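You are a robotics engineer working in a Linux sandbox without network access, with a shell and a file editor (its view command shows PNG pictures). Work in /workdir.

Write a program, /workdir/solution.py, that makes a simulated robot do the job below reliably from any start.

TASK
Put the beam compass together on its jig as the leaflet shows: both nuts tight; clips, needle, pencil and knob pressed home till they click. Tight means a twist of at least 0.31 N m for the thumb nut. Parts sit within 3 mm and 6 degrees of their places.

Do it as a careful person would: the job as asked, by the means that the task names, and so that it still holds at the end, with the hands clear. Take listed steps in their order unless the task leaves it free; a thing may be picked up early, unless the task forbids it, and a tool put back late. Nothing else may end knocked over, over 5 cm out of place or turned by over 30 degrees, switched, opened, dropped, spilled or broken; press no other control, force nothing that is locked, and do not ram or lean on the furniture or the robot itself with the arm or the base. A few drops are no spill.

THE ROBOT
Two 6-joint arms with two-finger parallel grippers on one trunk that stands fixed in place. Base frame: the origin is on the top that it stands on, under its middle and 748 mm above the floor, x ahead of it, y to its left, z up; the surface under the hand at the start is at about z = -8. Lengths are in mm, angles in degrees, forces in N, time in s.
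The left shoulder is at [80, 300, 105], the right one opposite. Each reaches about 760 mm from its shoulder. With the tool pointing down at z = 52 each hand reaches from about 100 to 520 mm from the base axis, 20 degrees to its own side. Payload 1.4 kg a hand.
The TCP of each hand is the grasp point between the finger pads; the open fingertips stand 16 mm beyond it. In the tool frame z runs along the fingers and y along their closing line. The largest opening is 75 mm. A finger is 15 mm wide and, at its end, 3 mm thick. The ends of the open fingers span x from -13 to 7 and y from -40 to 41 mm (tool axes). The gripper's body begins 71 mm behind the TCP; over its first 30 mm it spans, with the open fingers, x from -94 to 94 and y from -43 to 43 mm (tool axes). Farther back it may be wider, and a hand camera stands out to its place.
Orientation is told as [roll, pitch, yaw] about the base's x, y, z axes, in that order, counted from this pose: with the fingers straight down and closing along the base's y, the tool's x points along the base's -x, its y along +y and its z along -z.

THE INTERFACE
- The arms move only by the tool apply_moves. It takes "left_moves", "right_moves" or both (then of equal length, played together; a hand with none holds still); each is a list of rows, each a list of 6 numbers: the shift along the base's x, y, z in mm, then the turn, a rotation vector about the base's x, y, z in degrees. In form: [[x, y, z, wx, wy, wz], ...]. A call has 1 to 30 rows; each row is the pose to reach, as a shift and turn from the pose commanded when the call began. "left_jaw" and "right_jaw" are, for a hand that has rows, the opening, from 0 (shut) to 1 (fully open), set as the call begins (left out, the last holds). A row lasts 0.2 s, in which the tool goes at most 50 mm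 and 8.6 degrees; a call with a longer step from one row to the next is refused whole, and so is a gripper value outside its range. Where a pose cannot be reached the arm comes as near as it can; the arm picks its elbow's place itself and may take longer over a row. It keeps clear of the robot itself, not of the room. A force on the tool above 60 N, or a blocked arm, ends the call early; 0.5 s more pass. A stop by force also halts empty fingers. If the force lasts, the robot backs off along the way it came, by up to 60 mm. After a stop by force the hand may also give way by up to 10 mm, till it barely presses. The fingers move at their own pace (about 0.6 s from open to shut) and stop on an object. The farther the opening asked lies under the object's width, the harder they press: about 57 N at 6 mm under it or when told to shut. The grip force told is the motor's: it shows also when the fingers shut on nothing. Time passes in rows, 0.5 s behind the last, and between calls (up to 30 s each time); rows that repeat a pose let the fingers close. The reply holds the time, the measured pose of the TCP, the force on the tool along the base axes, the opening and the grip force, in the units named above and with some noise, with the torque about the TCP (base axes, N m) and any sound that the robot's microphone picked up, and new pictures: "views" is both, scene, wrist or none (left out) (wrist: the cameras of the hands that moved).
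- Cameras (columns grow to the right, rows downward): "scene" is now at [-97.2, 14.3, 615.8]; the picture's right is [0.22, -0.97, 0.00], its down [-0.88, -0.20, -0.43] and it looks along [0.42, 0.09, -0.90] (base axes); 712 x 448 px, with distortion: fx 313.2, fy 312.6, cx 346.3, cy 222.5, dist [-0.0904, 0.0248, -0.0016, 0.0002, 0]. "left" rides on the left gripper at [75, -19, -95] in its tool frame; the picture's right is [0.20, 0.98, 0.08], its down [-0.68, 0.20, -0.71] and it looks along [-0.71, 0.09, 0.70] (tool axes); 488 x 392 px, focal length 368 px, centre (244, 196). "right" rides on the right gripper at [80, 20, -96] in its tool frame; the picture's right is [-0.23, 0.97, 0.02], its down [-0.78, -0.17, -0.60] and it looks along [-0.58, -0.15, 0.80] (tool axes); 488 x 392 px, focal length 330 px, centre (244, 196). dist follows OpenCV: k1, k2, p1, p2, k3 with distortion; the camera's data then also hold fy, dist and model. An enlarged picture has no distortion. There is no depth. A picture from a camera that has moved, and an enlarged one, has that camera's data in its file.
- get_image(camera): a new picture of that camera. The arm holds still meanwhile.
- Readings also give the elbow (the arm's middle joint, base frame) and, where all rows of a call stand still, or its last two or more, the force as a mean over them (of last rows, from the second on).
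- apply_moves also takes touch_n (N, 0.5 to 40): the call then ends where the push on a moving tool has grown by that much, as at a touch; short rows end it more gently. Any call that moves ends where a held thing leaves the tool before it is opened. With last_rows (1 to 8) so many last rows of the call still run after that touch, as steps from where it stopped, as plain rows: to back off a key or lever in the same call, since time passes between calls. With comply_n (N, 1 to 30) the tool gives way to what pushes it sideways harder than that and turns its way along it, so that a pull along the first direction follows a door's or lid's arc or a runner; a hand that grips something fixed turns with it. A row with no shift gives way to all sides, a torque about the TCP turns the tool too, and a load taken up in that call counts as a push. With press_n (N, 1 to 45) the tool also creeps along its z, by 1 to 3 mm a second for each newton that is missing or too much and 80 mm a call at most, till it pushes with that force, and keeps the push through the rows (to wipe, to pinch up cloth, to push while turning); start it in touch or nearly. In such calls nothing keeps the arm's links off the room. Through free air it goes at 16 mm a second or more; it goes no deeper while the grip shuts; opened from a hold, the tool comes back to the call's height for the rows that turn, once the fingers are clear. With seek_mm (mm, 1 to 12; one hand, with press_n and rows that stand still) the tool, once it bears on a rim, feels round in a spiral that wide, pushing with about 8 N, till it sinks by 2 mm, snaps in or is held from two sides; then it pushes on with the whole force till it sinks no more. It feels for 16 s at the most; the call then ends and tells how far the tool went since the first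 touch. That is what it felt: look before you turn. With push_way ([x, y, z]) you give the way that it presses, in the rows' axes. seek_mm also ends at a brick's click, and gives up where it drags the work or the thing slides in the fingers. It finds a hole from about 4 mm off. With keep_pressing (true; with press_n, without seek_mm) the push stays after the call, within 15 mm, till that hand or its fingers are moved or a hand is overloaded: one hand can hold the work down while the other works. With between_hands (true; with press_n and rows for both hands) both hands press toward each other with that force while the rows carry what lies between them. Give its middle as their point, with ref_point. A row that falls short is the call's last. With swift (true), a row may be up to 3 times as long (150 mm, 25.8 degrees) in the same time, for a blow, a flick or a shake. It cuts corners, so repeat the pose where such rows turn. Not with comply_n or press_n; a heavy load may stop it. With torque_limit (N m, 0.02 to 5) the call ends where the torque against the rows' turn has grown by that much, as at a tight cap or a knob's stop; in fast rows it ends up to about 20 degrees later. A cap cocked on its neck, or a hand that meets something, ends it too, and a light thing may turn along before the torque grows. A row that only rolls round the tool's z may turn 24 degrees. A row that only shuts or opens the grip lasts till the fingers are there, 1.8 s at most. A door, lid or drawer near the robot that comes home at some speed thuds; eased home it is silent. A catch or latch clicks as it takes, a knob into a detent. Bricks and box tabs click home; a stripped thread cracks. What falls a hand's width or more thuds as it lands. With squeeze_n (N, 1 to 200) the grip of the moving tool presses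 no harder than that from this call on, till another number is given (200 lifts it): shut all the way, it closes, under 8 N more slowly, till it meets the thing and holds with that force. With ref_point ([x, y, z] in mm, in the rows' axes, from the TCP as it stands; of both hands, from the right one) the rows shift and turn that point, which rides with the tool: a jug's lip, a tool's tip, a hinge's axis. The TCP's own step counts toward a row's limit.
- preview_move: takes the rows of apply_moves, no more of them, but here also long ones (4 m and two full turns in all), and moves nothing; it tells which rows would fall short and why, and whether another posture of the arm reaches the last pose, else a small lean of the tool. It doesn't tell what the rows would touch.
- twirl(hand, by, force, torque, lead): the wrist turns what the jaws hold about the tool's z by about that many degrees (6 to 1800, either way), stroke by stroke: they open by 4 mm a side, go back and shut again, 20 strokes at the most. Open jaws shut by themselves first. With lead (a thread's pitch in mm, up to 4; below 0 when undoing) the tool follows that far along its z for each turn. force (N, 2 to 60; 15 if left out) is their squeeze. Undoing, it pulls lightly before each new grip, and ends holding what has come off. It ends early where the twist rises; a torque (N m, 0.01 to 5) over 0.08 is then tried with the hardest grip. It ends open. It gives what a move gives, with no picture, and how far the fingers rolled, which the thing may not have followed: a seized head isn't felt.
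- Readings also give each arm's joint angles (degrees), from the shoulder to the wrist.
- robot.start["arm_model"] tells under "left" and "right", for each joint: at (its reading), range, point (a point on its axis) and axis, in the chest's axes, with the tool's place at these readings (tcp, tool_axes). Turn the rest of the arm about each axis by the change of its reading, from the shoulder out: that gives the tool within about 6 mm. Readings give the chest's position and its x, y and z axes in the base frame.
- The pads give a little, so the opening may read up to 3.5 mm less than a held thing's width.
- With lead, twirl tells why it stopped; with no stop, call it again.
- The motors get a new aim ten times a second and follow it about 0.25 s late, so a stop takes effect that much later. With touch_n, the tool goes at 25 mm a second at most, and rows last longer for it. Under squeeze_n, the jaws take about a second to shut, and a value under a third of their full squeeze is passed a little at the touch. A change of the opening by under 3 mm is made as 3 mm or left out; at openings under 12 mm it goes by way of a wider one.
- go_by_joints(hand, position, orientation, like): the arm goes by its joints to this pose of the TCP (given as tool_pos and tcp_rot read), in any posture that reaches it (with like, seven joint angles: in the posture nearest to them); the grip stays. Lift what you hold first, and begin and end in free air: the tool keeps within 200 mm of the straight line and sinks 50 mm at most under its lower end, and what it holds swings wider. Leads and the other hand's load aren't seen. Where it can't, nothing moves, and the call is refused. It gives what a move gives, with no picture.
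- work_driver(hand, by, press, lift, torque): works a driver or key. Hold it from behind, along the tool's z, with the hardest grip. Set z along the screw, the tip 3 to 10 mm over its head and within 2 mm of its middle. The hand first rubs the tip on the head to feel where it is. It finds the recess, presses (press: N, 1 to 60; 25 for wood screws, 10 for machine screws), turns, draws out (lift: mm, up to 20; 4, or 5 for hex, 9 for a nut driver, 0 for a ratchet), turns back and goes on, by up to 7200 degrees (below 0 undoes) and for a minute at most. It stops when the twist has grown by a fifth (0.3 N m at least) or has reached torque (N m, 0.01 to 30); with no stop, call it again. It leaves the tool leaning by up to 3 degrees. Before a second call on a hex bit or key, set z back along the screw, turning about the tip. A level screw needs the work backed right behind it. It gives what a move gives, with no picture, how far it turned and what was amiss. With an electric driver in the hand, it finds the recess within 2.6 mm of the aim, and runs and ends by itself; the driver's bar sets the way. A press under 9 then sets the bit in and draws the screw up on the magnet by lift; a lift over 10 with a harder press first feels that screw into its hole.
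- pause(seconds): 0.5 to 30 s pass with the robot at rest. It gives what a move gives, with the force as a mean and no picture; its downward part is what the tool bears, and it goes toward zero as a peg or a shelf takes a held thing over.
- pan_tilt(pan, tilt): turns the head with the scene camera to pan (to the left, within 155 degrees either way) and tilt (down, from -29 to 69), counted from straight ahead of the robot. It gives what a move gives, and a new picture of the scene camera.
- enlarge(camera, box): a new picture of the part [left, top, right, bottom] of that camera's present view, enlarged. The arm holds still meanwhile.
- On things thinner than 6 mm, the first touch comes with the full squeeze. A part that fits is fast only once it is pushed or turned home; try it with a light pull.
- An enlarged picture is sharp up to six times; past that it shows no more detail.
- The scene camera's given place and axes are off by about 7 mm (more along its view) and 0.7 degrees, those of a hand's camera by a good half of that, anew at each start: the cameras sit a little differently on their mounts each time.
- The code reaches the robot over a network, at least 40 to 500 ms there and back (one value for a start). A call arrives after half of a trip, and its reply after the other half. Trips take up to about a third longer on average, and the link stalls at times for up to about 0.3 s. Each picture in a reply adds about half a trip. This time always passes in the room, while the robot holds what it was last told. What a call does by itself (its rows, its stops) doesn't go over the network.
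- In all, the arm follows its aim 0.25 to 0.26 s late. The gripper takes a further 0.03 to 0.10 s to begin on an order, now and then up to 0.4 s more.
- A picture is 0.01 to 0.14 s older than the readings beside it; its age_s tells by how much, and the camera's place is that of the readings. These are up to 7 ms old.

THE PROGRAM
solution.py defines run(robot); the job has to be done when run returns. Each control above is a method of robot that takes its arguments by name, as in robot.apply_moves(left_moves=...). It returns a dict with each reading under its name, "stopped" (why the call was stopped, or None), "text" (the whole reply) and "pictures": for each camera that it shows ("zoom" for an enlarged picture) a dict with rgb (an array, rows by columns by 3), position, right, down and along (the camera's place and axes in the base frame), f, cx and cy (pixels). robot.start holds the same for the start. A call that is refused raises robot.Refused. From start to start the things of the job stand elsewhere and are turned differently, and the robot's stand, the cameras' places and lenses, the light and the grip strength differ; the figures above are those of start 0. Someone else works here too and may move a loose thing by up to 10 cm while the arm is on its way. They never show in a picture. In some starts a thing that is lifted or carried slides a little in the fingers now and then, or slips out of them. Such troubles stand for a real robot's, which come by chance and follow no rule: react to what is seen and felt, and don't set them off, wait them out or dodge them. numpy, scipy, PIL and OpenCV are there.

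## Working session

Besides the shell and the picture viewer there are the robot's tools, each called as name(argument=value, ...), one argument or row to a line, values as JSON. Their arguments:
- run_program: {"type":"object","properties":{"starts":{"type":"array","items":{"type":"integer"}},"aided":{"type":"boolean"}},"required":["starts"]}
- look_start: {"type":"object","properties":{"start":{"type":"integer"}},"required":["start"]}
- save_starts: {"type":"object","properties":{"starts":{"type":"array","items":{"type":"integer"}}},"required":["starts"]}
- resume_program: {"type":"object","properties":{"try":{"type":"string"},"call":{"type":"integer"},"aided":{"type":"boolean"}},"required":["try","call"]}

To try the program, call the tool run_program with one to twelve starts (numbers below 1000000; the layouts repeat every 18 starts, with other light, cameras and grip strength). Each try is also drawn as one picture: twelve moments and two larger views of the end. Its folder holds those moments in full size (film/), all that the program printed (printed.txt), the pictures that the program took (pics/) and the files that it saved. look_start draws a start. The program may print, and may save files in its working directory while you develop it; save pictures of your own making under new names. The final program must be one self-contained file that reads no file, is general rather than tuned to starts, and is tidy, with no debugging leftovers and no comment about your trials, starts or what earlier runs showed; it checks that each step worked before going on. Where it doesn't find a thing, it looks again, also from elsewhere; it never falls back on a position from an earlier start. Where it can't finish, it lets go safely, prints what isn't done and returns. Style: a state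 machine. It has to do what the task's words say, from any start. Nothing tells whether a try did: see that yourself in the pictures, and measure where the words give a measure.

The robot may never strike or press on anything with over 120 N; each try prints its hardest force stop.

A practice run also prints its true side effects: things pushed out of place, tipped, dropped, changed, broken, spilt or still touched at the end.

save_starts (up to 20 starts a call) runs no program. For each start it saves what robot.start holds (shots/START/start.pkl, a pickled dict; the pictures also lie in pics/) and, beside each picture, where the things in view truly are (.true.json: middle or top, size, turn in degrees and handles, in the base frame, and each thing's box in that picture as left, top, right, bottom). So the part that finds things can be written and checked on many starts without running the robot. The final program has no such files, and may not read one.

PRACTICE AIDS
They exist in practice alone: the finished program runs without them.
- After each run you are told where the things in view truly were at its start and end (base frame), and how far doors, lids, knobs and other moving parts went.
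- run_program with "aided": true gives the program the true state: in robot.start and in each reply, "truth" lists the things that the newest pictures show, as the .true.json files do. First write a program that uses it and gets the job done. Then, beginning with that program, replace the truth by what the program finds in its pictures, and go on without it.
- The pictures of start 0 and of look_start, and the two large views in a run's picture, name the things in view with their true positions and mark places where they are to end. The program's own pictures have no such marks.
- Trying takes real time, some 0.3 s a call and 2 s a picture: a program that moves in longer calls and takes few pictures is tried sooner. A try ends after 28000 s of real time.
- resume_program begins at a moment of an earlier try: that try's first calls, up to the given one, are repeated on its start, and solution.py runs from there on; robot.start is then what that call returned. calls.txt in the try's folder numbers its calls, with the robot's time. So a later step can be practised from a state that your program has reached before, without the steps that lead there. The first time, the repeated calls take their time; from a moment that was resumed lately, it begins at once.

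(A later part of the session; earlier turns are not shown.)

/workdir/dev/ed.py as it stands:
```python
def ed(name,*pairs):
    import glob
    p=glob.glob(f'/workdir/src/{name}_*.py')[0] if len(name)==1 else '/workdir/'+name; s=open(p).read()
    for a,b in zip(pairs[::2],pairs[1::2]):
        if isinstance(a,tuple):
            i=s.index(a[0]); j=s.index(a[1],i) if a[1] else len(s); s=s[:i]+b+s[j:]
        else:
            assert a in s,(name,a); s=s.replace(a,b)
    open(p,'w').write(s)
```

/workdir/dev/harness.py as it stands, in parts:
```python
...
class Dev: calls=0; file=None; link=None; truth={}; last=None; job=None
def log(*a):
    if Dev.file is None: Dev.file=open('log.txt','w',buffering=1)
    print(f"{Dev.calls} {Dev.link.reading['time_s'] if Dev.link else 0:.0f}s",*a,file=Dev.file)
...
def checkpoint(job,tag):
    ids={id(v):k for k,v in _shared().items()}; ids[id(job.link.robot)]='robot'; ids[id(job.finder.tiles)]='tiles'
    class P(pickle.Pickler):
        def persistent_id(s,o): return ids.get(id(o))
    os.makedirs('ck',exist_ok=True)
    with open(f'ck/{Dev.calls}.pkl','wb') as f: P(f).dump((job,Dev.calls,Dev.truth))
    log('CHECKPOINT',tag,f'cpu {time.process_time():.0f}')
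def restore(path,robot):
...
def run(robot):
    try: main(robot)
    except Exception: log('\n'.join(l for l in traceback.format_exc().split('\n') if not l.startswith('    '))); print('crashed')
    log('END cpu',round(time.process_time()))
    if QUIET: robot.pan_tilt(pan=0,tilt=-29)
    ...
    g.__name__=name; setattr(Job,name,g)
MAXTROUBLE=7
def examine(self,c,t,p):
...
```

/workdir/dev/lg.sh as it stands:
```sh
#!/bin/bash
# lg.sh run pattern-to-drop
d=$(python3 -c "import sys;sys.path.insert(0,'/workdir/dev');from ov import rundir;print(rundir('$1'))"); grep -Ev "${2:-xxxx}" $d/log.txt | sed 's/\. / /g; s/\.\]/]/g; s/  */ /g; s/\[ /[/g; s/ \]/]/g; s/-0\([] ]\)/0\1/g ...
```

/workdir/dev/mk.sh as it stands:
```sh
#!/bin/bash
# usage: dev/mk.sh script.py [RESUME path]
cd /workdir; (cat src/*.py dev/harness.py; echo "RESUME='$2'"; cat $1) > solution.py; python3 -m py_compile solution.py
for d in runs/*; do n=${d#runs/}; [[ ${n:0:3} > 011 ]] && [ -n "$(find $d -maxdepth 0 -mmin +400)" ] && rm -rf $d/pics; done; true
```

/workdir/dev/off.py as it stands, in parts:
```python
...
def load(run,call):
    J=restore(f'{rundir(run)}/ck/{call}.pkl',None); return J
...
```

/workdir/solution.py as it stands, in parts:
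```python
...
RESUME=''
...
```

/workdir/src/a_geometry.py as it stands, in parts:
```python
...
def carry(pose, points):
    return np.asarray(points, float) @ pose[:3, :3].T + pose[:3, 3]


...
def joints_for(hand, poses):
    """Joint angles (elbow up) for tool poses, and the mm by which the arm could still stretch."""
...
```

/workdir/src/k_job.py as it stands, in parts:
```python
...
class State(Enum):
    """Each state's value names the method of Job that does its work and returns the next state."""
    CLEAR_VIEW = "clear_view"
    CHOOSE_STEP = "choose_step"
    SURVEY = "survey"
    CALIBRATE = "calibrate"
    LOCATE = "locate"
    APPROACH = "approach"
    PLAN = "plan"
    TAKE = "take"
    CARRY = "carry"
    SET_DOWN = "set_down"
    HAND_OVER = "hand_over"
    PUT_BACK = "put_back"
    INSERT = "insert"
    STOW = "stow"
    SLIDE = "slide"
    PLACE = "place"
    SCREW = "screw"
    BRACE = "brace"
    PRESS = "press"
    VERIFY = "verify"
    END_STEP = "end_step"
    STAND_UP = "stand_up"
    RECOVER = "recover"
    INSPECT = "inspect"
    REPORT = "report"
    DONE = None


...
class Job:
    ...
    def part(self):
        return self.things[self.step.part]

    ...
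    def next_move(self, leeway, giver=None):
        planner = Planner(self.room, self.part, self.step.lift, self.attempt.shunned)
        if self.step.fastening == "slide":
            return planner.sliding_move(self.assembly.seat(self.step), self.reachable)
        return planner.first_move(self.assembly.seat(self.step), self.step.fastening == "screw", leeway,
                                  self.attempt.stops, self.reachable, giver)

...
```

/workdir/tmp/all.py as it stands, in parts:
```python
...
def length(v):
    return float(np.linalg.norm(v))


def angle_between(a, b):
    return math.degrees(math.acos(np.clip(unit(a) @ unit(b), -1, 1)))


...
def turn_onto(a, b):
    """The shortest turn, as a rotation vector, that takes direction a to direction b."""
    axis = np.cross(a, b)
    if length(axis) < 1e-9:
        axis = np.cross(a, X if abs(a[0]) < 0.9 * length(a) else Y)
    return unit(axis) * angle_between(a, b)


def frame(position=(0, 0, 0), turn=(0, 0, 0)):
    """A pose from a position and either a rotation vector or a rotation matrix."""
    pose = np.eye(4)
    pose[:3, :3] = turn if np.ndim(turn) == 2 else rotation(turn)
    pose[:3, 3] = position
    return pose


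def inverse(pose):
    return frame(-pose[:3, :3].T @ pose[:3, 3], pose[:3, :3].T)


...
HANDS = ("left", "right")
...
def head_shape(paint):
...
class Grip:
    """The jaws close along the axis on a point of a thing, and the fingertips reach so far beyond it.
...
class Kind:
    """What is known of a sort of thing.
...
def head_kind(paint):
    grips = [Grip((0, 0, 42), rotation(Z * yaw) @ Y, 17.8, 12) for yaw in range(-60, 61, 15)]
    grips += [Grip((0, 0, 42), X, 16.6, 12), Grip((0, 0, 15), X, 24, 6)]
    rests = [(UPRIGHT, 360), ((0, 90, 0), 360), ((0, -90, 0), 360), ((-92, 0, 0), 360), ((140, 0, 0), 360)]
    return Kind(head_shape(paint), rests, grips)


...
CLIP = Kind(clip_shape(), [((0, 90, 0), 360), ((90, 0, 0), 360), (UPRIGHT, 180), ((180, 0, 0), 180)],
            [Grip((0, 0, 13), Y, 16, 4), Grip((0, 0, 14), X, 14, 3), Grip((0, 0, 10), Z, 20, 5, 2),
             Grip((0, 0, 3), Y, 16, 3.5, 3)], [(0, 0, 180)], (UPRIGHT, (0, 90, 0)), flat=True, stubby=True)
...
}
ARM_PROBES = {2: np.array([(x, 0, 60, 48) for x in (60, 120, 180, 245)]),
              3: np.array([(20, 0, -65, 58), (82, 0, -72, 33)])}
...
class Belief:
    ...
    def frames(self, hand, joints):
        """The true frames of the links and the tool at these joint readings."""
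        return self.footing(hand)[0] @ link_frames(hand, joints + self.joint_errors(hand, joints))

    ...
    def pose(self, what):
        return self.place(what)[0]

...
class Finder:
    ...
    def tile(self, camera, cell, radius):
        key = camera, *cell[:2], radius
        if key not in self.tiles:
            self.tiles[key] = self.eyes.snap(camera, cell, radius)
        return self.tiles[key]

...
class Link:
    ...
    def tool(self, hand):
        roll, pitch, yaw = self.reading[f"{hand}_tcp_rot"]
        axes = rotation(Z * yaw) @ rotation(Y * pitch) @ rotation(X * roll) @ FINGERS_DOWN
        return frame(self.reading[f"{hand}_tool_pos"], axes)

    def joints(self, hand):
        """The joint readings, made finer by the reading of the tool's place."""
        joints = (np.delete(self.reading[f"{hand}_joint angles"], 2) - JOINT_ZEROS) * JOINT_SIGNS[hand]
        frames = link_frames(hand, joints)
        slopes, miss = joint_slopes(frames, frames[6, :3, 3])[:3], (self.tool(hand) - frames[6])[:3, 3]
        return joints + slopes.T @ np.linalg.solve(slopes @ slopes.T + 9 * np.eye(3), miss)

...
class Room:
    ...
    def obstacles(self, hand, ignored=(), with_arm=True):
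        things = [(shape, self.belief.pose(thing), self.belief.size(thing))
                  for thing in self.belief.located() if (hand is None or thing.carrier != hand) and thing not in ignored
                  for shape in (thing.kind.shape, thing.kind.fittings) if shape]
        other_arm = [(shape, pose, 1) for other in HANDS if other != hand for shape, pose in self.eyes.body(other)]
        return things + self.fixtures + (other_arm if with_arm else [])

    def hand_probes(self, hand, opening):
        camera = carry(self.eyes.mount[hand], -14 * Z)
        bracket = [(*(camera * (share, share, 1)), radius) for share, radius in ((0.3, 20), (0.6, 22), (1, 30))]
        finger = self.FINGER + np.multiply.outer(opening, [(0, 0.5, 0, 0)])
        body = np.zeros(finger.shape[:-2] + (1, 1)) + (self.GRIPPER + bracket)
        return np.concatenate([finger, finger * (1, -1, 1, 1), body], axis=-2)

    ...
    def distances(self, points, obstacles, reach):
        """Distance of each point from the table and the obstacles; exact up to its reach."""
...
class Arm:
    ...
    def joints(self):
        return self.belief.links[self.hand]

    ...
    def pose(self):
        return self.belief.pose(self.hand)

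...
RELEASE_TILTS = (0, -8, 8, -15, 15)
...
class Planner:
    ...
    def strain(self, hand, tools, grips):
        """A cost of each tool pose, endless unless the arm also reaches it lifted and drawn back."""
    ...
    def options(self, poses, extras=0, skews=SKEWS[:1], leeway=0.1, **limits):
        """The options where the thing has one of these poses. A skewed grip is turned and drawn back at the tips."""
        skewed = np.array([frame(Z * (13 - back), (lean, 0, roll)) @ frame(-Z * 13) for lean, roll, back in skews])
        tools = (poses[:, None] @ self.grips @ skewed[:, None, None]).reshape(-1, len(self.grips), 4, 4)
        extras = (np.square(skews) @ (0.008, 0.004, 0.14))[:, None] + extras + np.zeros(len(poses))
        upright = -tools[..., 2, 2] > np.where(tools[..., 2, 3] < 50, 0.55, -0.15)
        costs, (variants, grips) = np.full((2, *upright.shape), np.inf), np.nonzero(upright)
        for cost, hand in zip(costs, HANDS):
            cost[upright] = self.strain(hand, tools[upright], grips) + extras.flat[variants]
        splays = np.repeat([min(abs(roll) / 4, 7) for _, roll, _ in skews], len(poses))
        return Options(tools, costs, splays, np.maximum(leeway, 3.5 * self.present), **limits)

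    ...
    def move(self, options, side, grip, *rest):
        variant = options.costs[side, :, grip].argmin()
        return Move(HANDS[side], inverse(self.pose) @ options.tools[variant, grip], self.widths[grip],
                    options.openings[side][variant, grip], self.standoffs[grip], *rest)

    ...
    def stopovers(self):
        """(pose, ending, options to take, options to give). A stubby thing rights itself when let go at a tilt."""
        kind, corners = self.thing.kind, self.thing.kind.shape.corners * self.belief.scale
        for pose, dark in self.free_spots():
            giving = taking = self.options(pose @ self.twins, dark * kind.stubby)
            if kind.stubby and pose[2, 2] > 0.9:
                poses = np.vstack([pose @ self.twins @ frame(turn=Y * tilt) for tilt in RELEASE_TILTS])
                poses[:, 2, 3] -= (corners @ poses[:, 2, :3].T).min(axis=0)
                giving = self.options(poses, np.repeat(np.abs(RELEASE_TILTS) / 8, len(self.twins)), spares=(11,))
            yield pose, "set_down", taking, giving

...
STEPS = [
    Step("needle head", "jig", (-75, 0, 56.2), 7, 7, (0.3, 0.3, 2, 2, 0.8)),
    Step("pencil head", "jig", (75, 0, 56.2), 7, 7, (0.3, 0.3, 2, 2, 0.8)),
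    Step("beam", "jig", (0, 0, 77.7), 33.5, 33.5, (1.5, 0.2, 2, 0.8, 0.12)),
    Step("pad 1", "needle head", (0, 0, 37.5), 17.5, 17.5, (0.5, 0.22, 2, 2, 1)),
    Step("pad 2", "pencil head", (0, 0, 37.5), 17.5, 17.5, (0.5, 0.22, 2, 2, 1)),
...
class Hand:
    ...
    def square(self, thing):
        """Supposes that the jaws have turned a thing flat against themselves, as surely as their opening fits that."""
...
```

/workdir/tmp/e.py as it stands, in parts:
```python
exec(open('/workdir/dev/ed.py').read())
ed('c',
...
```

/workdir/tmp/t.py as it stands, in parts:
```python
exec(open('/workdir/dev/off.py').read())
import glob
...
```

View /workdir/tmp/a.png

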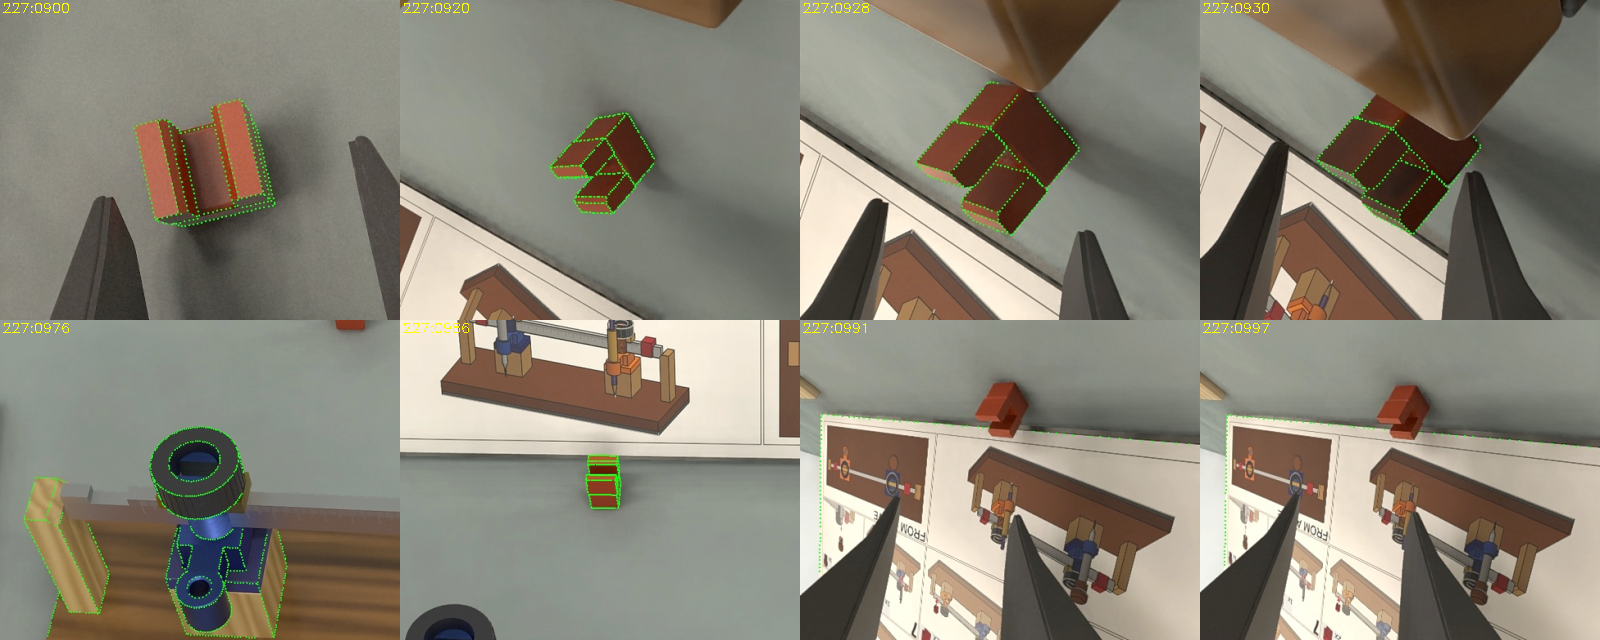

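```bash
cd /workdir && cat > exp/skew.py <<'E'
exec(open('/workdir/dev/off.py').read())
rows=[]
for d in sorted(glob.glob('/workdir/runs/0[3-9]*')):
    if not os.path.isdir(d+'/ck') or not os.path.exists(d+'/log.txt'): continue
    L=open(d+'/log.txt').read().split('\n')
    for i,l in enumerate(L):
        m=re.match(r'(\d+) \d+s CHECKPOINT take (clip|knob)',l)
        if not m: continue
        out='?'
        for k in L[i+1:]:
            if 'TROUBLE' in k: out=k.split('TROUBLE')[1][:50]; break
            if 'CHECKPOINT' in k and ('set_down' in k or 'insert' in k): out='ok'; break
        try: J=restore(f'{d}/ck/{m[1]}.pkl',None)
        except Exception as e: continue
        if J.move is None or not J.part.located: continue
        P=J.belief.pose(J.part); T=P@J.move.tool; y=J.move.tool[:3,1]; a=np.abs(y).argmax(); n=P[:3,a]*np.sign(y[a]); t=turn_onto(T[:3,1],n)
        if m[2]=='knob': continue
        tip=(inverse(T)@P@np.r_[CLIP.shape.middle*J.belief.scale,1])[:3]
        rows.append((length(t),f"{d[14:]}@{m[1]} ax{a} lean {angle_between(T[:3,2],-Z):.0f} skew {length(t):.0f} tool {(T[:3,:3].T@t).round()} yaw {t[2]:.0f} tip {length(t[:2]):.0f} mid {tip.round()} up {P[2,:3].round()} {out}"))
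for _,r in sorted(rows): 
    if _>5 or 'ok' not in r: print(re.sub(r' +',' ',r.replace('.','')))
print(sum(1 for a,r in rows if a<=5))
E
python3 exp/skew.py
```

```text
038_start127@642 ax1 lean 29 skew 0 tool [0 0 0] yaw 0 tip 0 mid [-3 -0 16] up [-1 -0 0] take the clip 1 is not where it should be
038_start127@892 ax1 lean 40 skew 0 tool [0 0 0] yaw -0 tip 0 mid [ 3 0 16] up [-1 -0 -0] take the clip 2 is not where it should be
038_start127@927 ax1 lean 43 skew 0 tool [0 0 0] yaw -0 tip 0 mid [ 2 0 20] up [-1 -0 -0] take the clip 2 is not where it should be
038_start128@798 ax1 lean 39 skew 0 tool [0 0 0] yaw 0 tip 0 mid [-2 0 16] up [-1 -0 -0] take the clip 2 is not where it should be
038_start130@658 ax1 lean 31 skew 0 tool [0 0 0] yaw -0 tip 0 mid [-3 -0 16] up [-1 0 -0] take the clip 1 is not where it should be
038_start130@883 ax1 lean 31 skew 0 tool [0 0 0] yaw -0 tip 0 mid [ 3 0 15] up [-1 -0 -0] take the clip 2 is not where it should be
038_start132@791 ax1 lean 22 skew 0 tool [0 0 0] yaw 0 tip 0 mid [ 1 0 17] up [-0 0 1] take the left hand does not get into place
038_start132@973 ax1 lean 38 skew 0 tool [0 0 0] yaw -0 tip 0 mid [ 3 0 16] up [-1 -0 0] take the right hand does not get into place
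038_start133@764 ax1 lean 45 skew 0 tool [0 0 0] yaw 0 tip 0 mid [ 2 0 17] up [-1 0 -0] take the left hand does not get into place
038_start134@667 ax1 lean 44 skew 0 tool [0 0 0] yaw 0 tip 0 mid [ 2 0 20] up [-1 0 0] take the left hand does not get into place
040_start137@765 ax1 lean 15 skew 0 tool [0 0 0] yaw 0 tip 0 mid [-3 0 12] up [-1 -0 -0] take the right arm has no free way
040_start139@1149 ax1 lean 29 skew 0 tool [0 0 0] yaw -0 tip 0 mid [ 3 0 16] up [-1 -0 0] take the right hand does not get into place
040_start141@663 ax1 lean 52 skew 0 tool [0 0 0] yaw -0 tip 0 mid [-2 -0 17] up [-1 -0 0] take the left hand does not get into place
040_start143@1016 ax1 lean 24 skew 0 tool [0 0 0] yaw -0 tip 0 mid [-3 0 15] up [-1 -0 -0] take the clip 2 is not where it should be
040_start143@987 ax1 lean 15 skew 0 tool [0 0 0] yaw -0 tip 0 mid [-3 -0 13] up [-1 -0 -0] take the clip 2 is not where it should be
040_start144@664 ax1 lean 45 skew 0 tool [0 0 0] yaw -0 tip 0 mid [-2 -0 17] up [-1 -0 -0] take the clip 1 is not where it should be
041_start147@1249 ax1 lean 37 skew 0 tool [0 0 0] yaw -0 tip 0 mid [ 2 0 16] up [-1 0 0] take the left hand cannot take the clip 2 that wa
041_start147@1290 ax1 lean 38 skew 0 tool [0 0 0] yaw -0 tip 0 mid [ 2 0 16] up [-1 0 -0] take the left hand cannot take the clip 2 that wa
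041_start148@629 ax1 lean 38 skew 0 tool [0 0 0] yaw -0 tip 0 mid [-2 0 16] up [-1 0 -0] take the clip 1 is not where it should be
041_start148@776 ax1 lean 28 skew 0 tool [0 0 0] yaw -0 tip 0 mid [-1 -0 17] up [-0 -0 1] carry the left arm did not get there: stopped in 
041_start150@792 ax1 lean 38 skew 0 tool [0 0 0] yaw 0 tip 0 mid [ 3 0 16] up [-1 -0 -0] take the right hand does not get into place
041_start151@1033 ax1 lean 45 skew 0 tool [0 0 0] yaw -0 tip 0 mid [-2 -0 20] up [-1 -0 0] take the clip 2 is not where it should be
041_start151@1079 ax1 lean 45 skew 0 tool [0 0 0] yaw -0 tip 0 mid [-2 -0 20] up [-1 0 0] take the clip 2 is not where it should be
041_start151@1130 ax1 lean 45 skew 0 tool [0 0 0] yaw -0 tip 0 mid [-2 -0 20] up [-1 0 0] take the clip 2 is not where it should be
041_start151@882 ax1 lean 45 skew 0 tool [0 0 0] yaw -0 tip 0 mid [-2 -0 20] up [-1 -0 0] take the clip 2 is not where it should be
041_start151@935 ax1 lean 45 skew 0 tool [0 0 0] yaw -0 tip 0 mid [-2 -0 20] up [-1 0 0] take the clip 2 is not where it should be
041_start151@985 ax1 lean 45 skew 0 tool [0 0 0] yaw -0 tip 0 mid [-2 -0 20] up [-1 -0 0] take the clip 2 is not where it should be
041_start154@1030 ax1 lean 10 skew 0 tool [0 0 0] yaw 0 tip 0 mid [ 0 0 16] up [0 0 1] take the clip 2 is not where it should be
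041_start154@1301 ax1 lean 28 skew 0 tool [0 0 0] yaw -0 tip 0 mid [ 0 0 16] up [-0 0 1] take the clip 2 is not where it should be
042_start149@772 ax1 lean 3 skew 0 tool [0 0 0] yaw -0 tip 0 mid [-1 -0 17] up [-0 -0 1] take the clip 1 is not where it should be
053_start227@828 ax1 lean 44 skew 0 tool [0 0 0] yaw 0 tip 0 mid [ 2 -0 15] up [ 0 0 -1] take the right hand does not get into place
041_start154@712 ax1 lean 40 skew 0 tool [-0 0 0] yaw -0 tip 0 mid [ 2 0 16] up [-1 0 -0] take the left hand does not get into place
038_start127@999 ax1 lean 20 skew 0 tool [-0 0 0] yaw -0 tip 0 mid [ 3 0 15] up [-1 -0 0] take the clip 2 is not where it should be
053_start227@888 ax1 lean 44 skew 0 tool [ 0 0 -0] yaw 0 tip 0 mid [ 2 -0 15] up [ 0 0 -1] take the right hand does not get into place
040_start144@709 ax1 lean 46 skew 0 tool [ 0 -0 0] yaw -0 tip 0 mid [-2 -0 17] up [-1 -0 -0] take the clip 1 is not where it should be
053_start230@913 ax1 lean 7 skew 15 tool [ 0 0 15] yaw -15 tip 2 mid [ 6 2 14] up [-1 0 -0] ok
053_start230@715 ax1 lean 30 skew 15 tool [-0 -0 15] yaw -13 tip 8 mid [-2 -1 19] up [-1 -0 -0] ok
042_start154@915 ax2 lean 7 skew 15 tool [ -0 -0 -15] yaw 15 tip 2 mid [-0 -0 15] up [-1 -0 0] ok
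046_start149@971 ax1 lean 37 skew 15 tool [ 0 -0 15] yaw -12 tip 9 mid [-2 -1 20] up [-1 0 0] take the clip 2 is not where it should be
053_start227@787 ax1 lean 30 skew 15 tool [ -0 -0 -15] yaw 13 tip 8 mid [ 4 -1 21] up [-0 0 -1] ok
042_start152@770 ax1 lean 44 skew 15 tool [-0 0 15] yaw -11 tip 10 mid [ 3 1 16] up [-1 -0 -0] take the right hand does not get into place
042_start152@807 ax1 lean 30 skew 15 tool [-0 -0 15] yaw -13 tip 7 mid [-3 -1 15] up [-1 -0 -0] ok
053_start227@1072 ax1 lean 38 skew 15 tool [ 0 0 -15] yaw 12 tip 9 mid [ 3 -1 20] up [-1 -0 -0] ok
040_start143@843 ax1 lean 23 skew 17 tool [-0 -0 17] yaw -16 tip 7 mid [-3 -1 15] up [-1 -0 -0] ok
040_start142@602 ax1 lean 1 skew 17 tool [ 0 -0 -17] yaw 17 tip 0 mid [-3 1 12] up [-1 -0 -0] ok
041_start148@660 ax1 lean 23 skew 17 tool [ 0 -0 17] yaw -16 tip 7 mid [-3 -1 15] up [-1 0 -0] ok
040_start138@727 ax1 lean 31 skew 17 tool [ 0 -0 -17] yaw 15 tip 9 mid [-2 1 19] up [-1 0 -0] ok
041_start154@1395 ax1 lean 28 skew 17 tool [ 0 0 17] yaw -15 tip 8 mid [ 1 0 16] up [0 0 1] take the clip 2 is not where it should be
040_start144@866 ax1 lean 31 skew 17 tool [ 0 -0 -17] yaw 15 tip 9 mid [ 3 -1 19] up [-1 -0 -0] ok
041_start158@1020 ax1 lean 4 skew 17 tool [-0 -0 17] yaw -17 tip 1 mid [-1 -0 20] up [-0 -0 1] take the clip 1 is not where it should be
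040_start143@1055 ax1 lean 37 skew 17 tool [ -0 0 -17] yaw 14 tip 10 mid [-2 1 20] up [-1 -0 0] ok
040_start146@626 ax1 lean 31 skew 17 tool [ -0 -0 -17] yaw 15 tip 9 mid [-3 1 19] up [-1 -0 -0] ok
041_start147@1012 ax1 lean 31 skew 17 tool [ 0 -0 17] yaw -15 tip 9 mid [-2 -1 19] up [-1 -0 -0] take the clip 1 is not where it should be
046_start149@942 ax1 lean 41 skew 18 tool [-18 -0 0] yaw -11 tip 14 mid [ 2 2 20] up [-1 0 -0] take the right hand does not get into place
042_start154@1072 ax1 lean 35 skew 18 tool [18 0 -0] yaw -9 tip 16 mid [-3 -2 19] up [-1 -0 -0] ok
042_start158@1319 ax2 lean 41 skew 18 tool [-18 0 0] yaw 11 tip 14 mid [-0 1 17] up [-1 0 0] take the left arm did not get there: out of reach
041_start154@941 ax1 lean 26 skew 18 tool [-18 0 0] yaw 4 tip 18 mid [ 1 2 19] up [-0 -0 1] take the clip 2 is not where it should be
042_start154@1037 ax1 lean 41 skew 18 tool [-18 -0 -0] yaw -11 tip 14 mid [ 2 2 20] up [-1 -0 -0] take the right hand does not get into place
040_start141@754 ax1 lean 55 skew 18 tool [18 0 -0] yaw -14 tip 11 mid [-2 -2 20] up [-1 -0 -0] carry the left arm has no free way
041_start154@755 ax1 lean 42 skew 18 tool [-18 -0 0] yaw -12 tip 14 mid [ 2 2 20] up [-1 0 -0] take the left hand does not get into place
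038_start127@962 ax1 lean 42 skew 18 tool [18 -0 0] yaw 12 tip 14 mid [ 2 -1 16] up [-1 -0 -0] take the clip 2 is not where it should be
053_start226@679 ax1 lean 35 skew 18 tool [-18 0 0] yaw -9 tip 16 mid [ 3 2 19] up [-1 -0 0] ok
040_start136@616 ax1 lean 41 skew 18 tool [-18 -0 -0] yaw -11 tip 14 mid [ 2 2 20] up [-1 -0 -0] take the right hand does not get into place
041_start150@835 ax1 lean 33 skew 18 tool [18 -0 0] yaw 9 tip 16 mid [ 3 -2 19] up [-1 -0 0] ok
040_start136@643 ax1 lean 28 skew 18 tool [18 -0 -0] yaw -7 tip 17 mid [-3 -2 18] up [-1 -0 0] ok
042_start158@1265 ax1 lean 43 skew 23 tool [-18 0 15] yaw -1 tip 23 mid [ 2 2 16] up [-1 0 0] take the left arm did not get there: out of reach
042_start148@735 ax1 lean 33 skew 23 tool [18 -0 15] yaw -22 tip 8 mid [-2 -3 19] up [-1 -0 -0] ok
038_start127@1034 ax1 lean 32 skew 25 tool [ 18 0 -17] yaw 24 tip 6 mid [ 2 -2 15] up [-1 -0 -0] ok
038_start134@722 ax1 lean 45 skew 25 tool [-18 -0 17] yaw -25 tip 1 mid [ 2 2 16] up [-1 0 0] ok
038_start132@1008 ax1 lean 36 skew 25 tool [ 18 -0 -17] yaw 24 tip 5 mid [ 2 -2 16] up [-1 -0 0] take the right hand does not get into place
040_start144@628 ax1 lean 18 skew 25 tool [ 18 -0 -17] yaw 19 tip 16 mid [-3 1 12] up [-1 0 -0] ok
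038_start135@901 ax1 lean 38 skew 25 tool [-18 0 17] yaw -24 tip 4 mid [ 2 2 16] up [-1 0 -0] ok
038_start135@850 ax1 lean 31 skew 25 tool [18 0 17] yaw -24 tip 7 mid [-2 -2 16] up [-1 0 -0] take the clip 1 is not where it should be
038_start135@812 ax1 lean 45 skew 25 tool [-18 -0 17] yaw -25 tip 1 mid [ 2 2 16] up [-1 0 -0] take the left hand does not get into place
041_start153@685 ax1 lean 39 skew 25 tool [-18 -0 17] yaw -25 tip 3 mid [ 2 2 16] up [-1 0 -0] ok
040_start141@807 ax1 lean 45 skew 25 tool [18 0 17] yaw -25 tip 1 mid [-2 -2 16] up [-1 -0 0] carry the left arm has no free way
038_start130@921 ax1 lean 33 skew 25 tool [ 18 0 -17] yaw 24 tip 6 mid [ 2 -2 16] up [-1 -0 -0] ok
038_start126@648 ax1 lean 18 skew 25 tool [ 18 -0 -17] yaw 19 tip 16 mid [-3 1 12] up [-1 0 -0] plan no hand can bring the clip 1 to its place
041_start147@1179 ax1 lean 32 skew 25 tool [-18 -0 -17] yaw 24 tip 7 mid [-2 2 16] up [-1 0 -0] ok
053_start230@676 ax1 lean 30 skew 30 tool [ 0 -0 30] yaw -26 tip 15 mid [-2 -1 19] up [-1 -0 -0] take the clip 1 is not where it should be
053_start227@856 ax1 lean 45 skew 30 tool [ 0 0 30] yaw -21 tip 21 mid [-4 -3 20] up [ 0 0 -1] take the right hand does not get into place
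041_start158@732 ax0 lean 37 skew 33 tool [-0 0 33] yaw -26 tip 20 mid [-3 -2 21] up [-0 1 0] take the clip 1 is not where it should be
040_start136@825 ax1 lean 14 skew 33 tool [-0 0 33] yaw -32 tip 8 mid [-2 -2 16] up [-1 -0 -0] ok
040_start141@703 ax1 lean 17 skew 33 tool [-0 0 33] yaw -32 tip 10 mid [ 2 1 20] up [-1 -0 0] take the clip 1 is not where it should be
053_start221@902 ax1 lean 37 skew 35 tool [-18 0 30] yaw -35 tip 4 mid [ 2 3 19] up [-1 -0 -0] take the clip 2 is not where it should be
053_start227@727 ax1 lean 50 skew 35 tool [18 -0 30] yaw -32 tip 13 mid [ 6 -0 23] up [-0 0 -1] take the clip 2 is not where it should be
053_start227@1030 ax1 lean 50 skew 35 tool [-18 -0 -30] yaw 33 tip 13 mid [ 6 -1 19] up [-0 0 -1] ok
040_start136@772 ax2 lean 29 skew 38 tool [ 18 0 -33] yaw 26 tip 27 mid [-0 -1 17] up [-1 0 0] take the clip 2 is not where it should be
040_start142@737 ax1 lean 36 skew 38 tool [-18 -0 33] yaw -37 tip 6 mid [ 2 2 16] up [-1 0 -0] ok
041_start154@662 ax2 lean 18 skew 38 tool [ 18 -0 -33] yaw 33 tip 18 mid [-0 -1 15] up [-1 -0 -0] ok
038_start127@673 ax1 lean 30 skew 38 tool [-18 0 -33] yaw 38 tip 1 mid [-2 2 15] up [-1 -0 -0] ok
042_start154@891 ax1 lean 8 skew 42 tool [ 0 -0 42] yaw -42 tip 6 mid [-2 -2 16] up [-1 -0 0] take the right arm has no free way
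053_start227@957 ax1 lean 53 skew 42 tool [-0 0 42] yaw -26 tip 33 mid [ 4 4 19] up [-0 0 -1] take the clip 2 is not where it should be
053_start227@922 ax1 lean 53 skew 42 tool [-0 -0 42] yaw -25 tip 33 mid [ 4 4 19] up [ 0 -0 -1] take the clip 2 is not where it should be
053_start227@994 ax1 lean 48 skew 46 tool [18 0 42] yaw -40 tip 22 mid [ 5 2 19] up [-0 0 -1] take the clip 2 is not where it should be
127
```

```bash
cd /workdir && cat > exp/ua.py <<'E'
exec(open('/workdir/dev/off.py').read())
for c in (836,856,868,888,902):
    J=load('053:227',c); B=J.belief; a=J.hands['right'].arm; F=B.frames('right',a.joints); print(c,a.joints.round(1),'told-motors',(joints_for('right',a.told)[0]-a.motors).round(1),a.pose[:3,3].round())
    obs=J.room.obstacles('right',[J.part]); nm=lambda ob:([x.name for x in J.things.values() if x.kind.shape is ob[0] and np.allclose(B.pose(x),ob[1])] or ['fit'])[0]
    P={1:np.array([(0,0,z,0) for z in range(40,301,20)]),**ARM_PROBES,6:J.room.hand_probes('right',a.opening)}
    for l,b in P.items():
        pts=carry(F[l],b[:,:3]); G=np.array([J.room.distances(pts,[ob],150)-b[:,3] for ob in obs]); G[:,(b[:,2]>0)&(l==6)]=99; i,j=np.unravel_index(G.argmin(),G.shape); print('   link',l,round(G.min(),1),nm(obs[i]),b[j].round(),pts[j].round())
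E
python3 exp/ua.py; sed -n 75,144p src/a_geometry.py; ls runs/053_start227/film
```

```text
836 [  34.3   53.3  -22.5  -44.9   43.  -105.7] told-motors [ 0.7  0.7  0.7 -1.3 -0.2  0. ] [415. 111.  27.]
   link 1 7.4 fit [ 0  0 40  0] [ 108. -272.  128.]
   link 2 88.3 leaflet [245   0  60  48] [455. -36. 187.]
   link 3 14.1 leaflet [ 82   0 -72  33] [534.  18. 135.]
   link 6 8.3 jig [-89.  39. -75.  10.] [493.  16.  18.]
856 [ 34.1  55.8 -43.6 -27.2  43.2 -74.4] told-motors [ 0.   1.6 -0.6  0.5  0.3  0. ] [412. 111.  95.]
   link 1 8.5 fit [ 0  0 40  0] [ 109. -272.  126.]
   link 2 210.5 jig [245   0  60  48] [470. -25. 258.]
   link 3 38.9 leaflet [ 82   0 -72  33] [550.  29. 208.]
   link 6 40.6 leaflet [-89.  39. -75.  10.] [520.  53. 110.]
868 [ 33.8  56.3 -35.6 -35.5  43.2 -74.3] told-motors [-0.1  2.   0.3 -0.3  0.4 -0.3] [414. 107.  56.]
   link 1 8.7 fit [ 0  0 40  0] [ 110. -272.  126.]
   link 2 91.3 leaflet [245   0  60  48] [471. -29. 220.]
   link 3 17.0 leaflet [ 82   0 -72  33] [552.  24. 168.]
   link 6 19.0 leaflet [-89.  39. -75.  10.] [521.  49.  71.]
888 [  33.9   50.7  -28.8  -33.5   43.  -104.2] told-motors [ 0.2 -0.3 -1.1 -0.2  0.4 -0.6] [411. 106.  73.]
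   link 1 6.1 fit [ 0  0 40  0] [ 107. -273.  129.]
   link 2 130.4 nut 2 [180   0  60  48] [407. -70. 259.]
   link 3 35.7 leaflet [ 82   0 -72  33] [535.  15. 178.]
   link 6 36.5 leaflet [-83.  53. -70.   4.] [501.  26.  64.]
902 [  34.4   52.4  -20.9  -47.1   42.7 -106.2] told-motors [ 0.8  1.2 -0.2  0.1  0.4  0.1] [416. 111.  28.]
   link 1 7.1 fit [ 0  0 40  0] [ 108. -273.  128.]
   link 2 90.4 leaflet [245   0  60  48] [452. -37. 187.]
   link 3 16.7 leaflet [ 82   0 -72  33] [532.  17. 137.]
   link 6 7.8 jig [-89. -39. -75.  10.] [420. -11.  18.]
def step_between(start, goal):
    """Shift and turn (six numbers) that take one pose to another."""
    return np.r_[goal[:3, 3] - start[:3, 3], rotation_vector(goal[:3, :3] @ start[:3, :3].T)]


def blend(start, goal, share):
    step = step_between(start, goal) * share
    return moved(start, step[:3], step[3:])


# --------------------------------------------------------------------------- arm kinematics

HANDS = ("left", "right")
ARM_FOOT = {"left": np.array([60.0, 300.0, 105.0]), "right": np.array([60.0, -300.0, 105.0])}
LINKS = np.array([[0, 0, 0], [20, 0, 0], [0, 0, 264], [245, 0, 60], [0, 0, -74], [0, 0, 0]], float)
JOINT_AXES = (2, 1, 1, 1, 0, 2)
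JOINT_RANGE = np.array([[-145, 145], [-88, 118], [-88, 85], [-178, -2], [-88, 88], [-118, 118]], float)
FINGERS_DOWN = np.diag([-1.0, 1.0, -1.0])
WRIST_TO_TOOL = frame((-44, 0, -166.3), FINGERS_DOWN)


def link_frames(hand, joints):
    """Frames of the six links and of the tool, (..., 7, 4, 4), for joint angles (..., 6)."""
    joints = np.radians(joints)
    steps = np.zeros(joints.shape + (4, 4)) + np.eye(4)
    steps[..., :3, 3] = LINKS
    pose, frames = frame(ARM_FOOT[hand]), []
    for k, axis in enumerate(JOINT_AXES):
        i, j = (axis + 1) % 3, (axis + 2) % 3
        step = steps[..., k, :, :]
        step[..., i, i] = step[..., j, j] = np.cos(joints[..., k])
        step[..., j, i] = np.sin(joints[..., k])
        step[..., i, j] = -step[..., j, i]
        pose = pose @ step
        frames.append(pose)
    return np.stack(frames + [pose @ WRIST_TO_TOOL], axis=-3)


def tool_pose(hand, joints):
    return link_frames(hand, joints)[..., 6, :, :]


def joint_axes(frames):
    return np.stack([frames[..., k, :3, axis] for k, axis in enumerate(JOINT_AXES)], axis=-2)


def joint_slopes(frames, point):
    """Shift of a point that rides on the tool, and turn of the tool, per degree of each joint."""
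    axes = joint_axes(frames)
    return np.vstack([np.radians(np.cross(axes, point - frames[:6, :3, 3])).T, axes.T])


def joints_for(hand, poses):
    """Joint angles (elbow up) for tool poses, and the mm by which the arm could still stretch."""
    wrist = poses @ inverse(WRIST_TO_TOOL)
    x, y, z = np.moveaxis(wrist[..., :3, 3] - ARM_FOOT[hand], -1, 0)
    swing = np.arctan2(y, x)
    cos, sin = np.cos(swing)[..., None], np.sin(swing)[..., None]
    ahead = cos * wrist[..., 0, :3] + sin * wrist[..., 1, :3]
    aside = cos * wrist[..., 1, :3] - sin * wrist[..., 0, :3]
    pitch = np.arctan2(ahead[..., 2], wrist[..., 2, 2])
    lean = -np.arcsin(np.clip(aside[..., 2], -1, 1))
    roll = np.arctan2(aside[..., 0], aside[..., 1])
    out = np.hypot(x, y) - LINKS[1, 0] - LINKS[4, 2] * np.sin(pitch)
    up = z - LINKS[4, 2] * np.cos(pitch)
    upper, fore, span = LINKS[2, 2], length(LINKS[3]), np.hypot(out, up)
    shoulder = np.arctan2(out, up) - np.arccos(np.clip((upper**2 + span**2 - fore**2) / (2 * upper * span), -1, 1))
    elbow = np.arctan2(out - upper * np.sin(shoulder), up - upper * np.cos(shoulder)) - math.atan2(*LINKS[3, ::2])
    joints = np.stack([swing, shoulder, elbow - shoulder, pitch - elbow, lean, roll], axis=-1)
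    return np.degrees(joints), upper + fore - span
00_0s.png
01_53s.png
02_134s.png
03_290s.png
04_561s.png
05_780s.png
06_1202s.png
07_1492s.png
08_1637s.png
09_1923s.png
10_2277s.png
11_2403s.png
```

```bash
cd /workdir && python3 - <<'E'
exec(open('/workdir/dev/ed.py').read())
ed('c', '''ARM_PROBES = {2: np.array(''', '''ARM_PROBES = {1: np.array([(32, 0, 105, 12), (20, 0, 120, 24), *((4, 0, z, 40) for z in (145, 180, 215, 250))]),
              2: np.array(''',
'''    grips += [Grip((0, 0, 42), X, 16.6, 12), Grip((0, 0, 15), X, 24, 6)]
''','''    grips += [Grip((0, 0, 42), X, 16.6, 12), Grip((0, 0, 15), X, 24, 6),
              Grip((0, -13.5, 13), Y, 51, 5, 3), Grip((0, -30.1, 12.35), Z, 18.3, 6, 3)]
''','''    return Kind(head_shape(paint), rests, grips)
''','''    return Kind(head_shape(paint), rests, grips, stands=tuple(turn for turn, _ in rests[:3]))
''')
ed('h', '''        extras = (np.square(skews) @ (0.008, 0.004, 0.14))[:, None] + extras + np.zeros(len(poses))
        upright = -tools[..., 2, 2] > np.where(tools[..., 2, 3] < 50, 0.55, -0.15)
        costs, (variants, grips) = np.full((2, *upright.shape), np.inf), np.nonzero(upright)
        for cost, hand in zip(costs, HANDS):
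            cost[upright] = self.strain(hand, tools[upright], grips) + extras.flat[variants]
''', '''        extras = np.sum(np.abs(np.divide(skews, (14, 16, 3))) ** 3, axis=1, keepdims=True) + extras + np.zeros(len(poses))
        tipping = tools[..., 2, 1] - np.tile((poses[:, None] @ self.grips)[..., 2, 1], (len(skews), 1))
        extras = extras.reshape(-1, 1) + (tipping / 0.23) ** 4
        upright = -tools[..., 2, 2] > np.where(tools[..., 2, 3] < 50, 0.55, -0.15)
        costs = np.full((2, *upright.shape), np.inf)
        for cost, hand in zip(costs, HANDS):
            cost[upright] = self.strain(hand, tools[upright], np.nonzero(upright)[1]) + extras[upright]
''', '''            if kind.stubby and pose[2, 2] > 0.9:
                poses = np.vstack([pose @ self.twins @ frame(turn=Y * tilt) for tilt in RELEASE_TILTS])
''', '''            if kind.stubby and abs(pose[2, 1]) < 0.1:
                poses = np.vstack([pose @ self.twins @ frame(turn=Y * tilt * (1 + abs(pose[2, 0]))) for tilt in RELEASE_TILTS])
''', '''A skewed grip is turned and drawn back at the tips."""''', '''

        A skewed grip is turned and drawn back at the tips. It serves less well where the jaws have to tip the thing."""''',
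'''one of these poses. 
''','''one of these poses.
''')
E
cat > exp/pl.py <<'E'
exec(open('/workdir/dev/off.py').read())
_cr=cheapest_route
def cheapest_route(*a):
    Dev.route=_cr(*a); return Dev.route
for a in sys.argv[1:]:
    r,c=a.split('@'); J=load(r,int(c)); J.reachable=lambda *a:True
    if not J.part.located: print(a,'not located'); continue
    t=time.process_time(); m=J.next_move(min(2+len(J.attempt.setbacks),6)); t=time.process_time()-t
    if m is None: print(a,J.part.name,'NONE',round(t)); continue
    y=m.tool[:3,1]; P=J.belief.pose(J.part)
    print(a,J.part.name,m.hand,m.ending,f'cost {m.cost:.1f} moves {len(Dev.route[1])//2} width {m.width:.0f} open {m.opening:.0f} skew {np.degrees(np.arccos(min(np.abs(y).max(),1))):.0f} lean {angle_between((P@m.tool)[:3,2],-Z):.0f}/{angle_between((m.target@m.tool)[:3,2],-Z):.0f}','up',P[2,:3].round(1),'->',m.target[2,:3].round(1),m.target[:3,3].round(),f'cpu {t:.0f}')
E
python3 exp/pl.py 053:225@211 053:227@727 053:227@787 053:227@828 053:227@922 053:227@994 053:221@902 053:230@676
```

```text
053:225@211 needle head left set_down cost 27.8 moves 2 width 17 open 37 skew 0 lean 1/0 up [ 1.  0. -0.] -> [1. 0. 0.] [344. 335.  21.] cpu 5
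053:227@727 clip 2 right set_down cost 32.9 moves 2 width 17 open 29 skew 23 lean 33/30 up [-0.  0. -1.] -> [ 0.8 -0.4 -0.5] [406. 117.  20.] cpu 56
053:227@787 clip 2 left set_down cost 36.8 moves 2 width 17 open 41 skew 15 lean 38/22 up [-0.  0. -1.] -> [ 0.9  0.1 -0.5] [406. 116.  24.] cpu 47
053:227@828 clip 2 left set_down cost 37.7 moves 2 width 17 open 37 skew 0 lean 31/30 up [ 0.  0. -1.] -> [-0.9  0.  -0.5] [408. 137.  24.] cpu 49
053:227@922 clip 2 left set_down cost 37.8 moves 2 width 17 open 37 skew 0 lean 30/30 up [ 0. -0. -1.] -> [-0.9  0.  -0.5] [409. 136.  24.] cpu 44
053:227@994 clip 2 left set_down cost 36.7 moves 2 width 17 open 37 skew 0 lean 38/23 up [-0.  0. -1.] -> [ 0.9 -0.  -0.5] [406. 116.  24.] cpu 44
053:221@902 clip 2 right set_down cost 25.0 moves 2 width 15 open 42 skew 35 lean 37/37 up [-1. -0. -0.] -> [-0.3  0.5  0.8] [151.   8. -11.] cpu 5
053:230@676 clip 1 left set_down cost 23.5 moves 2 width 15 open 39 skew 23 lean 33/45 up [-1. -0. -0.] -> [-0.2  0.4  0.9] [338. -82.  -4.] cpu 53
```

```bash
cd /workdir && cat dev/res.py; ls dev; cat > dev/res1.py <<'E'
def main(robot):
    J=restore(RESUME,robot); step=next(s for s in J.todo if s in STEPS); f=Job.end_step
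    def g(J):
        r=f(J); return r if step in J.todo else State.DONE
    Job.end_step=g; J.run()
E
sed -i 's/^MAXTROUBLE=7/MAXTROUBLE=20/' dev/harness.py; dev/mk.sh dev/res1.py /workdir/runs/053_start225/ck/199.pkl
```

```text
def main(robot):
    global QUIET
    J=restore(RESUME,robot); J.todo=[s if s.fastening in('stow','slide') else next(t for t in STEPS if t.part==s.part) for s in J.todo]; J.run(); QUIET=False
ed.py
full.py
harness.py
lg.sh
mk.sh
off.py
ov.py
ov2.py
res.py
res2.py
rg.sh
t_press.py
t_self.py
tr.sh
x1.py
x2.py
x3.py
x4.py
x5.py
x6.py
x7.py
x8.py
```

resume_program(
  try="053_start225",
  call=199,
  aided=true,
)

```text
start 225: the program ran to its end; ended at 384 s after 116 calls; force stops 0; side effects: the hand isn't clear of beam head needle; picture: runs/054_start225/film.png
truly, at the start (base frame, mm): needle head middle [479.0, 407.0, 21.0], turned -134.0 degrees; pencil head middle [511.0, 609.0, 30.0], turned 129.0 degrees; compass beam middle [313.0, 2.0, 19.0], turned 169.0 degrees; pressure pad middle [409.0, 629.0, 16.0], turned -103.0 degrees; pressure pad middle [393.0, 559.0, 16.0], turned -103.0 degrees; thumb nut middle [325.0, 631.0, 11.0], turned 23.0 degrees; end clip middle [323.0, 38.0, 10.0], turned 132.0 degrees; thumb nut middle [335.0, 520.0, 2.0], turned -40.0 degrees; end clip middle [396.0, 47.0, 10.0], turned 36.0 degrees; compass needle middle [236.0, 115.0, 58.0], turned -154.0 degrees; holder pencil middle [213.0, 65.0, 63.0], turned 43.0 degrees; wooden knob middle [412.0, 205.0, 7.0], turned -157.0 degrees; white t-shirt middle [294.0, -238.0, 34.0], its own corners (two of the hem, then the upper outer ends) [[307.0, -177.0, 1.0], [298.0, -240.0, 1.0], [194.0, -257.0, 1.0], [380.0,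 -207.0, 1.0]], the middle of its top edge [272.0, -326.0, 3.0], 19% lying open; laundry tray middle [289.0, -236.0, 25.0], turned -102.0 degrees; head board middle [407.0, 592.0, 4.0], turned -103.0 degrees; compass jig middle [344.0, 324.0, 37.0], turned -102.0 degrees
truly, at the end (base frame, mm): needle head middle [360.0, 393.0, 74.0], turned -102.0 degrees; pencil head middle [511.0, 609.0, 30.0], turned 129.0 degrees; pressure pad middle [409.0, 629.0, 16.0], turned -103.0 degrees; pressure pad middle [393.0, 559.0, 16.0], turned -103.0 degrees; thumb nut middle [325.0, 631.0, 11.0], turned 23.0 degrees; thumb nut middle [335.0, 520.0, 2.0], turned -40.0 degrees; compass jig middle [344.0, 324.0, 37.0], turned -102.0 degrees; head board middle [407.0, 592.0, 4.0], turned -103.0 degrees
```

```bash
cd /workdir && dev/lg.sh 054:225 'miss|nudge|CHECK|see|dip|aim|exam' 200; ls runs/053_start227/ck | sort -n | awk '$1+0>700 && $1+0<730' | tr '\n' ' '; dev/mk.sh dev/res.py /workdir/runs/053_start227/ck/714.pkl
```

```text
215 275s PLAN needle head left set_down cost 28.7 open 37 lean 1/0 cpu 4.8
217 275s PLAN needle head left set_down cost 28.1 open 37 lean 1/0 cpu 3.4
233 297s PLAN needle head left set_down cost 19.9 open 0 lean 1/0 cpu 2.3
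256 328s PLAN needle head left insert cost 16.2 open 37 lean 45/45 cpu 2.7
258 328s PLAN needle head left insert cost 14.0 open 37 lean 45/45 cpu 0.3
272 346s PLAN needle head left insert cost 5.4 open 0 lean 44/45 cpu 0.2
310 377s INSERT needle head [0.1 -0.1 0.4 -1.9 -0.2 0.3]
312 382s PLACE needle head [0.1 -0.5 0.4 -2 -0.2 0.3]
314 382s VERIFY needle head [-0.1 0.3 -0.1 0 -0.2 0.2]
314 382s END cpu 20
710.pkl 714.pkl 727.pkl 
```

resume_program(
  try="053_start227",
  call=714,
  aided=true,
)

```text
start 227: the program ran to its end; ended at 2252 s after 479 calls; force stops 0; side effects: none; picture: runs/055_start227/film.png
truly, at the start (base frame, mm): needle head middle [405.0, 287.0, 37.0], turned -81.0 degrees; pencil head middle [362.0, 369.0, 37.0], turned -135.0 degrees; compass beam middle [292.0, -288.0, 26.0], turned 171.0 degrees; pressure pad middle [324.0, 338.0, 20.0], turned -88.0 degrees; pressure pad middle [326.0, 262.0, 20.0], turned -88.0 degrees; thumb nut middle [249.0, 319.0, 15.0], turned 144.0 degrees; end clip middle [365.0, -136.0, 7.0], turned -21.0 degrees; thumb nut middle [401.0, 106.0, 7.0], turned 110.0 degrees; end clip middle [171.0, -123.0, 10.0], turned 78.0 degrees; compass needle middle [184.0, -171.0, 70.0], turned -99.0 degrees; holder pencil middle [176.0, -223.0, 75.0], turned -99.0 degrees; wooden knob middle [314.0, -178.0, 22.0], turned 21.0 degrees; head board middle [331.0, 300.0, 8.0], turned -88.0 degrees; beam board middle [300.0, -238.0, 34.0], turned -99.0 degrees; flag middle [441.0, 538.0, 18.0], its own corners [[403.0, 467.0, 4.0], [386.0, 567.0, 0.0], [400.0, 631.0, 0.0], [532.0, 492.0, 1.0]], 36% lying open; white t-shirt middle [261.0, -539.0, 38.0], its own corners (two of the hem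, then the upper outer ends) [[269.0, -478.0, 5.0], [265.0, -541.0, 5.0], [162.0, -565.0, 4.0], [345.0, -502.0, 4.0]], the middle of its top edge [245.0, -629.0, 7.0], 19% lying open
truly, at the end (base frame, mm): needle head middle [285.0, 104.0, 88.0], turned -97.0 degrees; pencil head middle [264.0, -53.0, 88.0], turned -98.0 degrees; compass beam middle [289.0, 24.0, 90.0], turned -98.0 degrees; pressure pad middle [299.0, 102.0, 103.0], turned -98.0 degrees; pressure pad middle [278.0, -56.0, 103.0], turned -98.0 degrees; thumb nut middle [278.0, -55.0, 115.0], turned 72.0 degrees; end clip middle [273.0, -94.0, 95.0], turned -97.0 degrees; thumb nut middle [299.0, 102.0, 115.0], turned -34.0 degrees; end clip middle [304.0, 141.0, 95.0], turned 82.0 degrees; compass needle middle [267.0, 106.0, 83.0], turned -22.0 degrees; holder pencil middle [246.0, -51.0, 89.0], turned -20.0 degrees; wooden knob middle [267.0, 106.0, 144.0], turned 87.0 degrees; head board middle [331.0, 300.0, 8.0], turned -88.0 degrees; white t-shirt middle [261.0, -539.0, 38.0], its own corners (two of the hem, then the upper outer ends) [[269.0, -478.0, 5.0], [265.0, -541.0, 5.0], [162.0, -565.0, 4.0], [345.0, -502.0, 4.0]], the middle of its top edge [245.0, -629.0, 7.0], 19% lying open; beam board middle [300.0, -239.0, 34.0], turned -99.0 degrees; laundry tray middle [255.0, -537.0, 26.0], turned -98.0 degrees
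PRESS: the left arm did not get there: out of reach
The compass is assembled.
```

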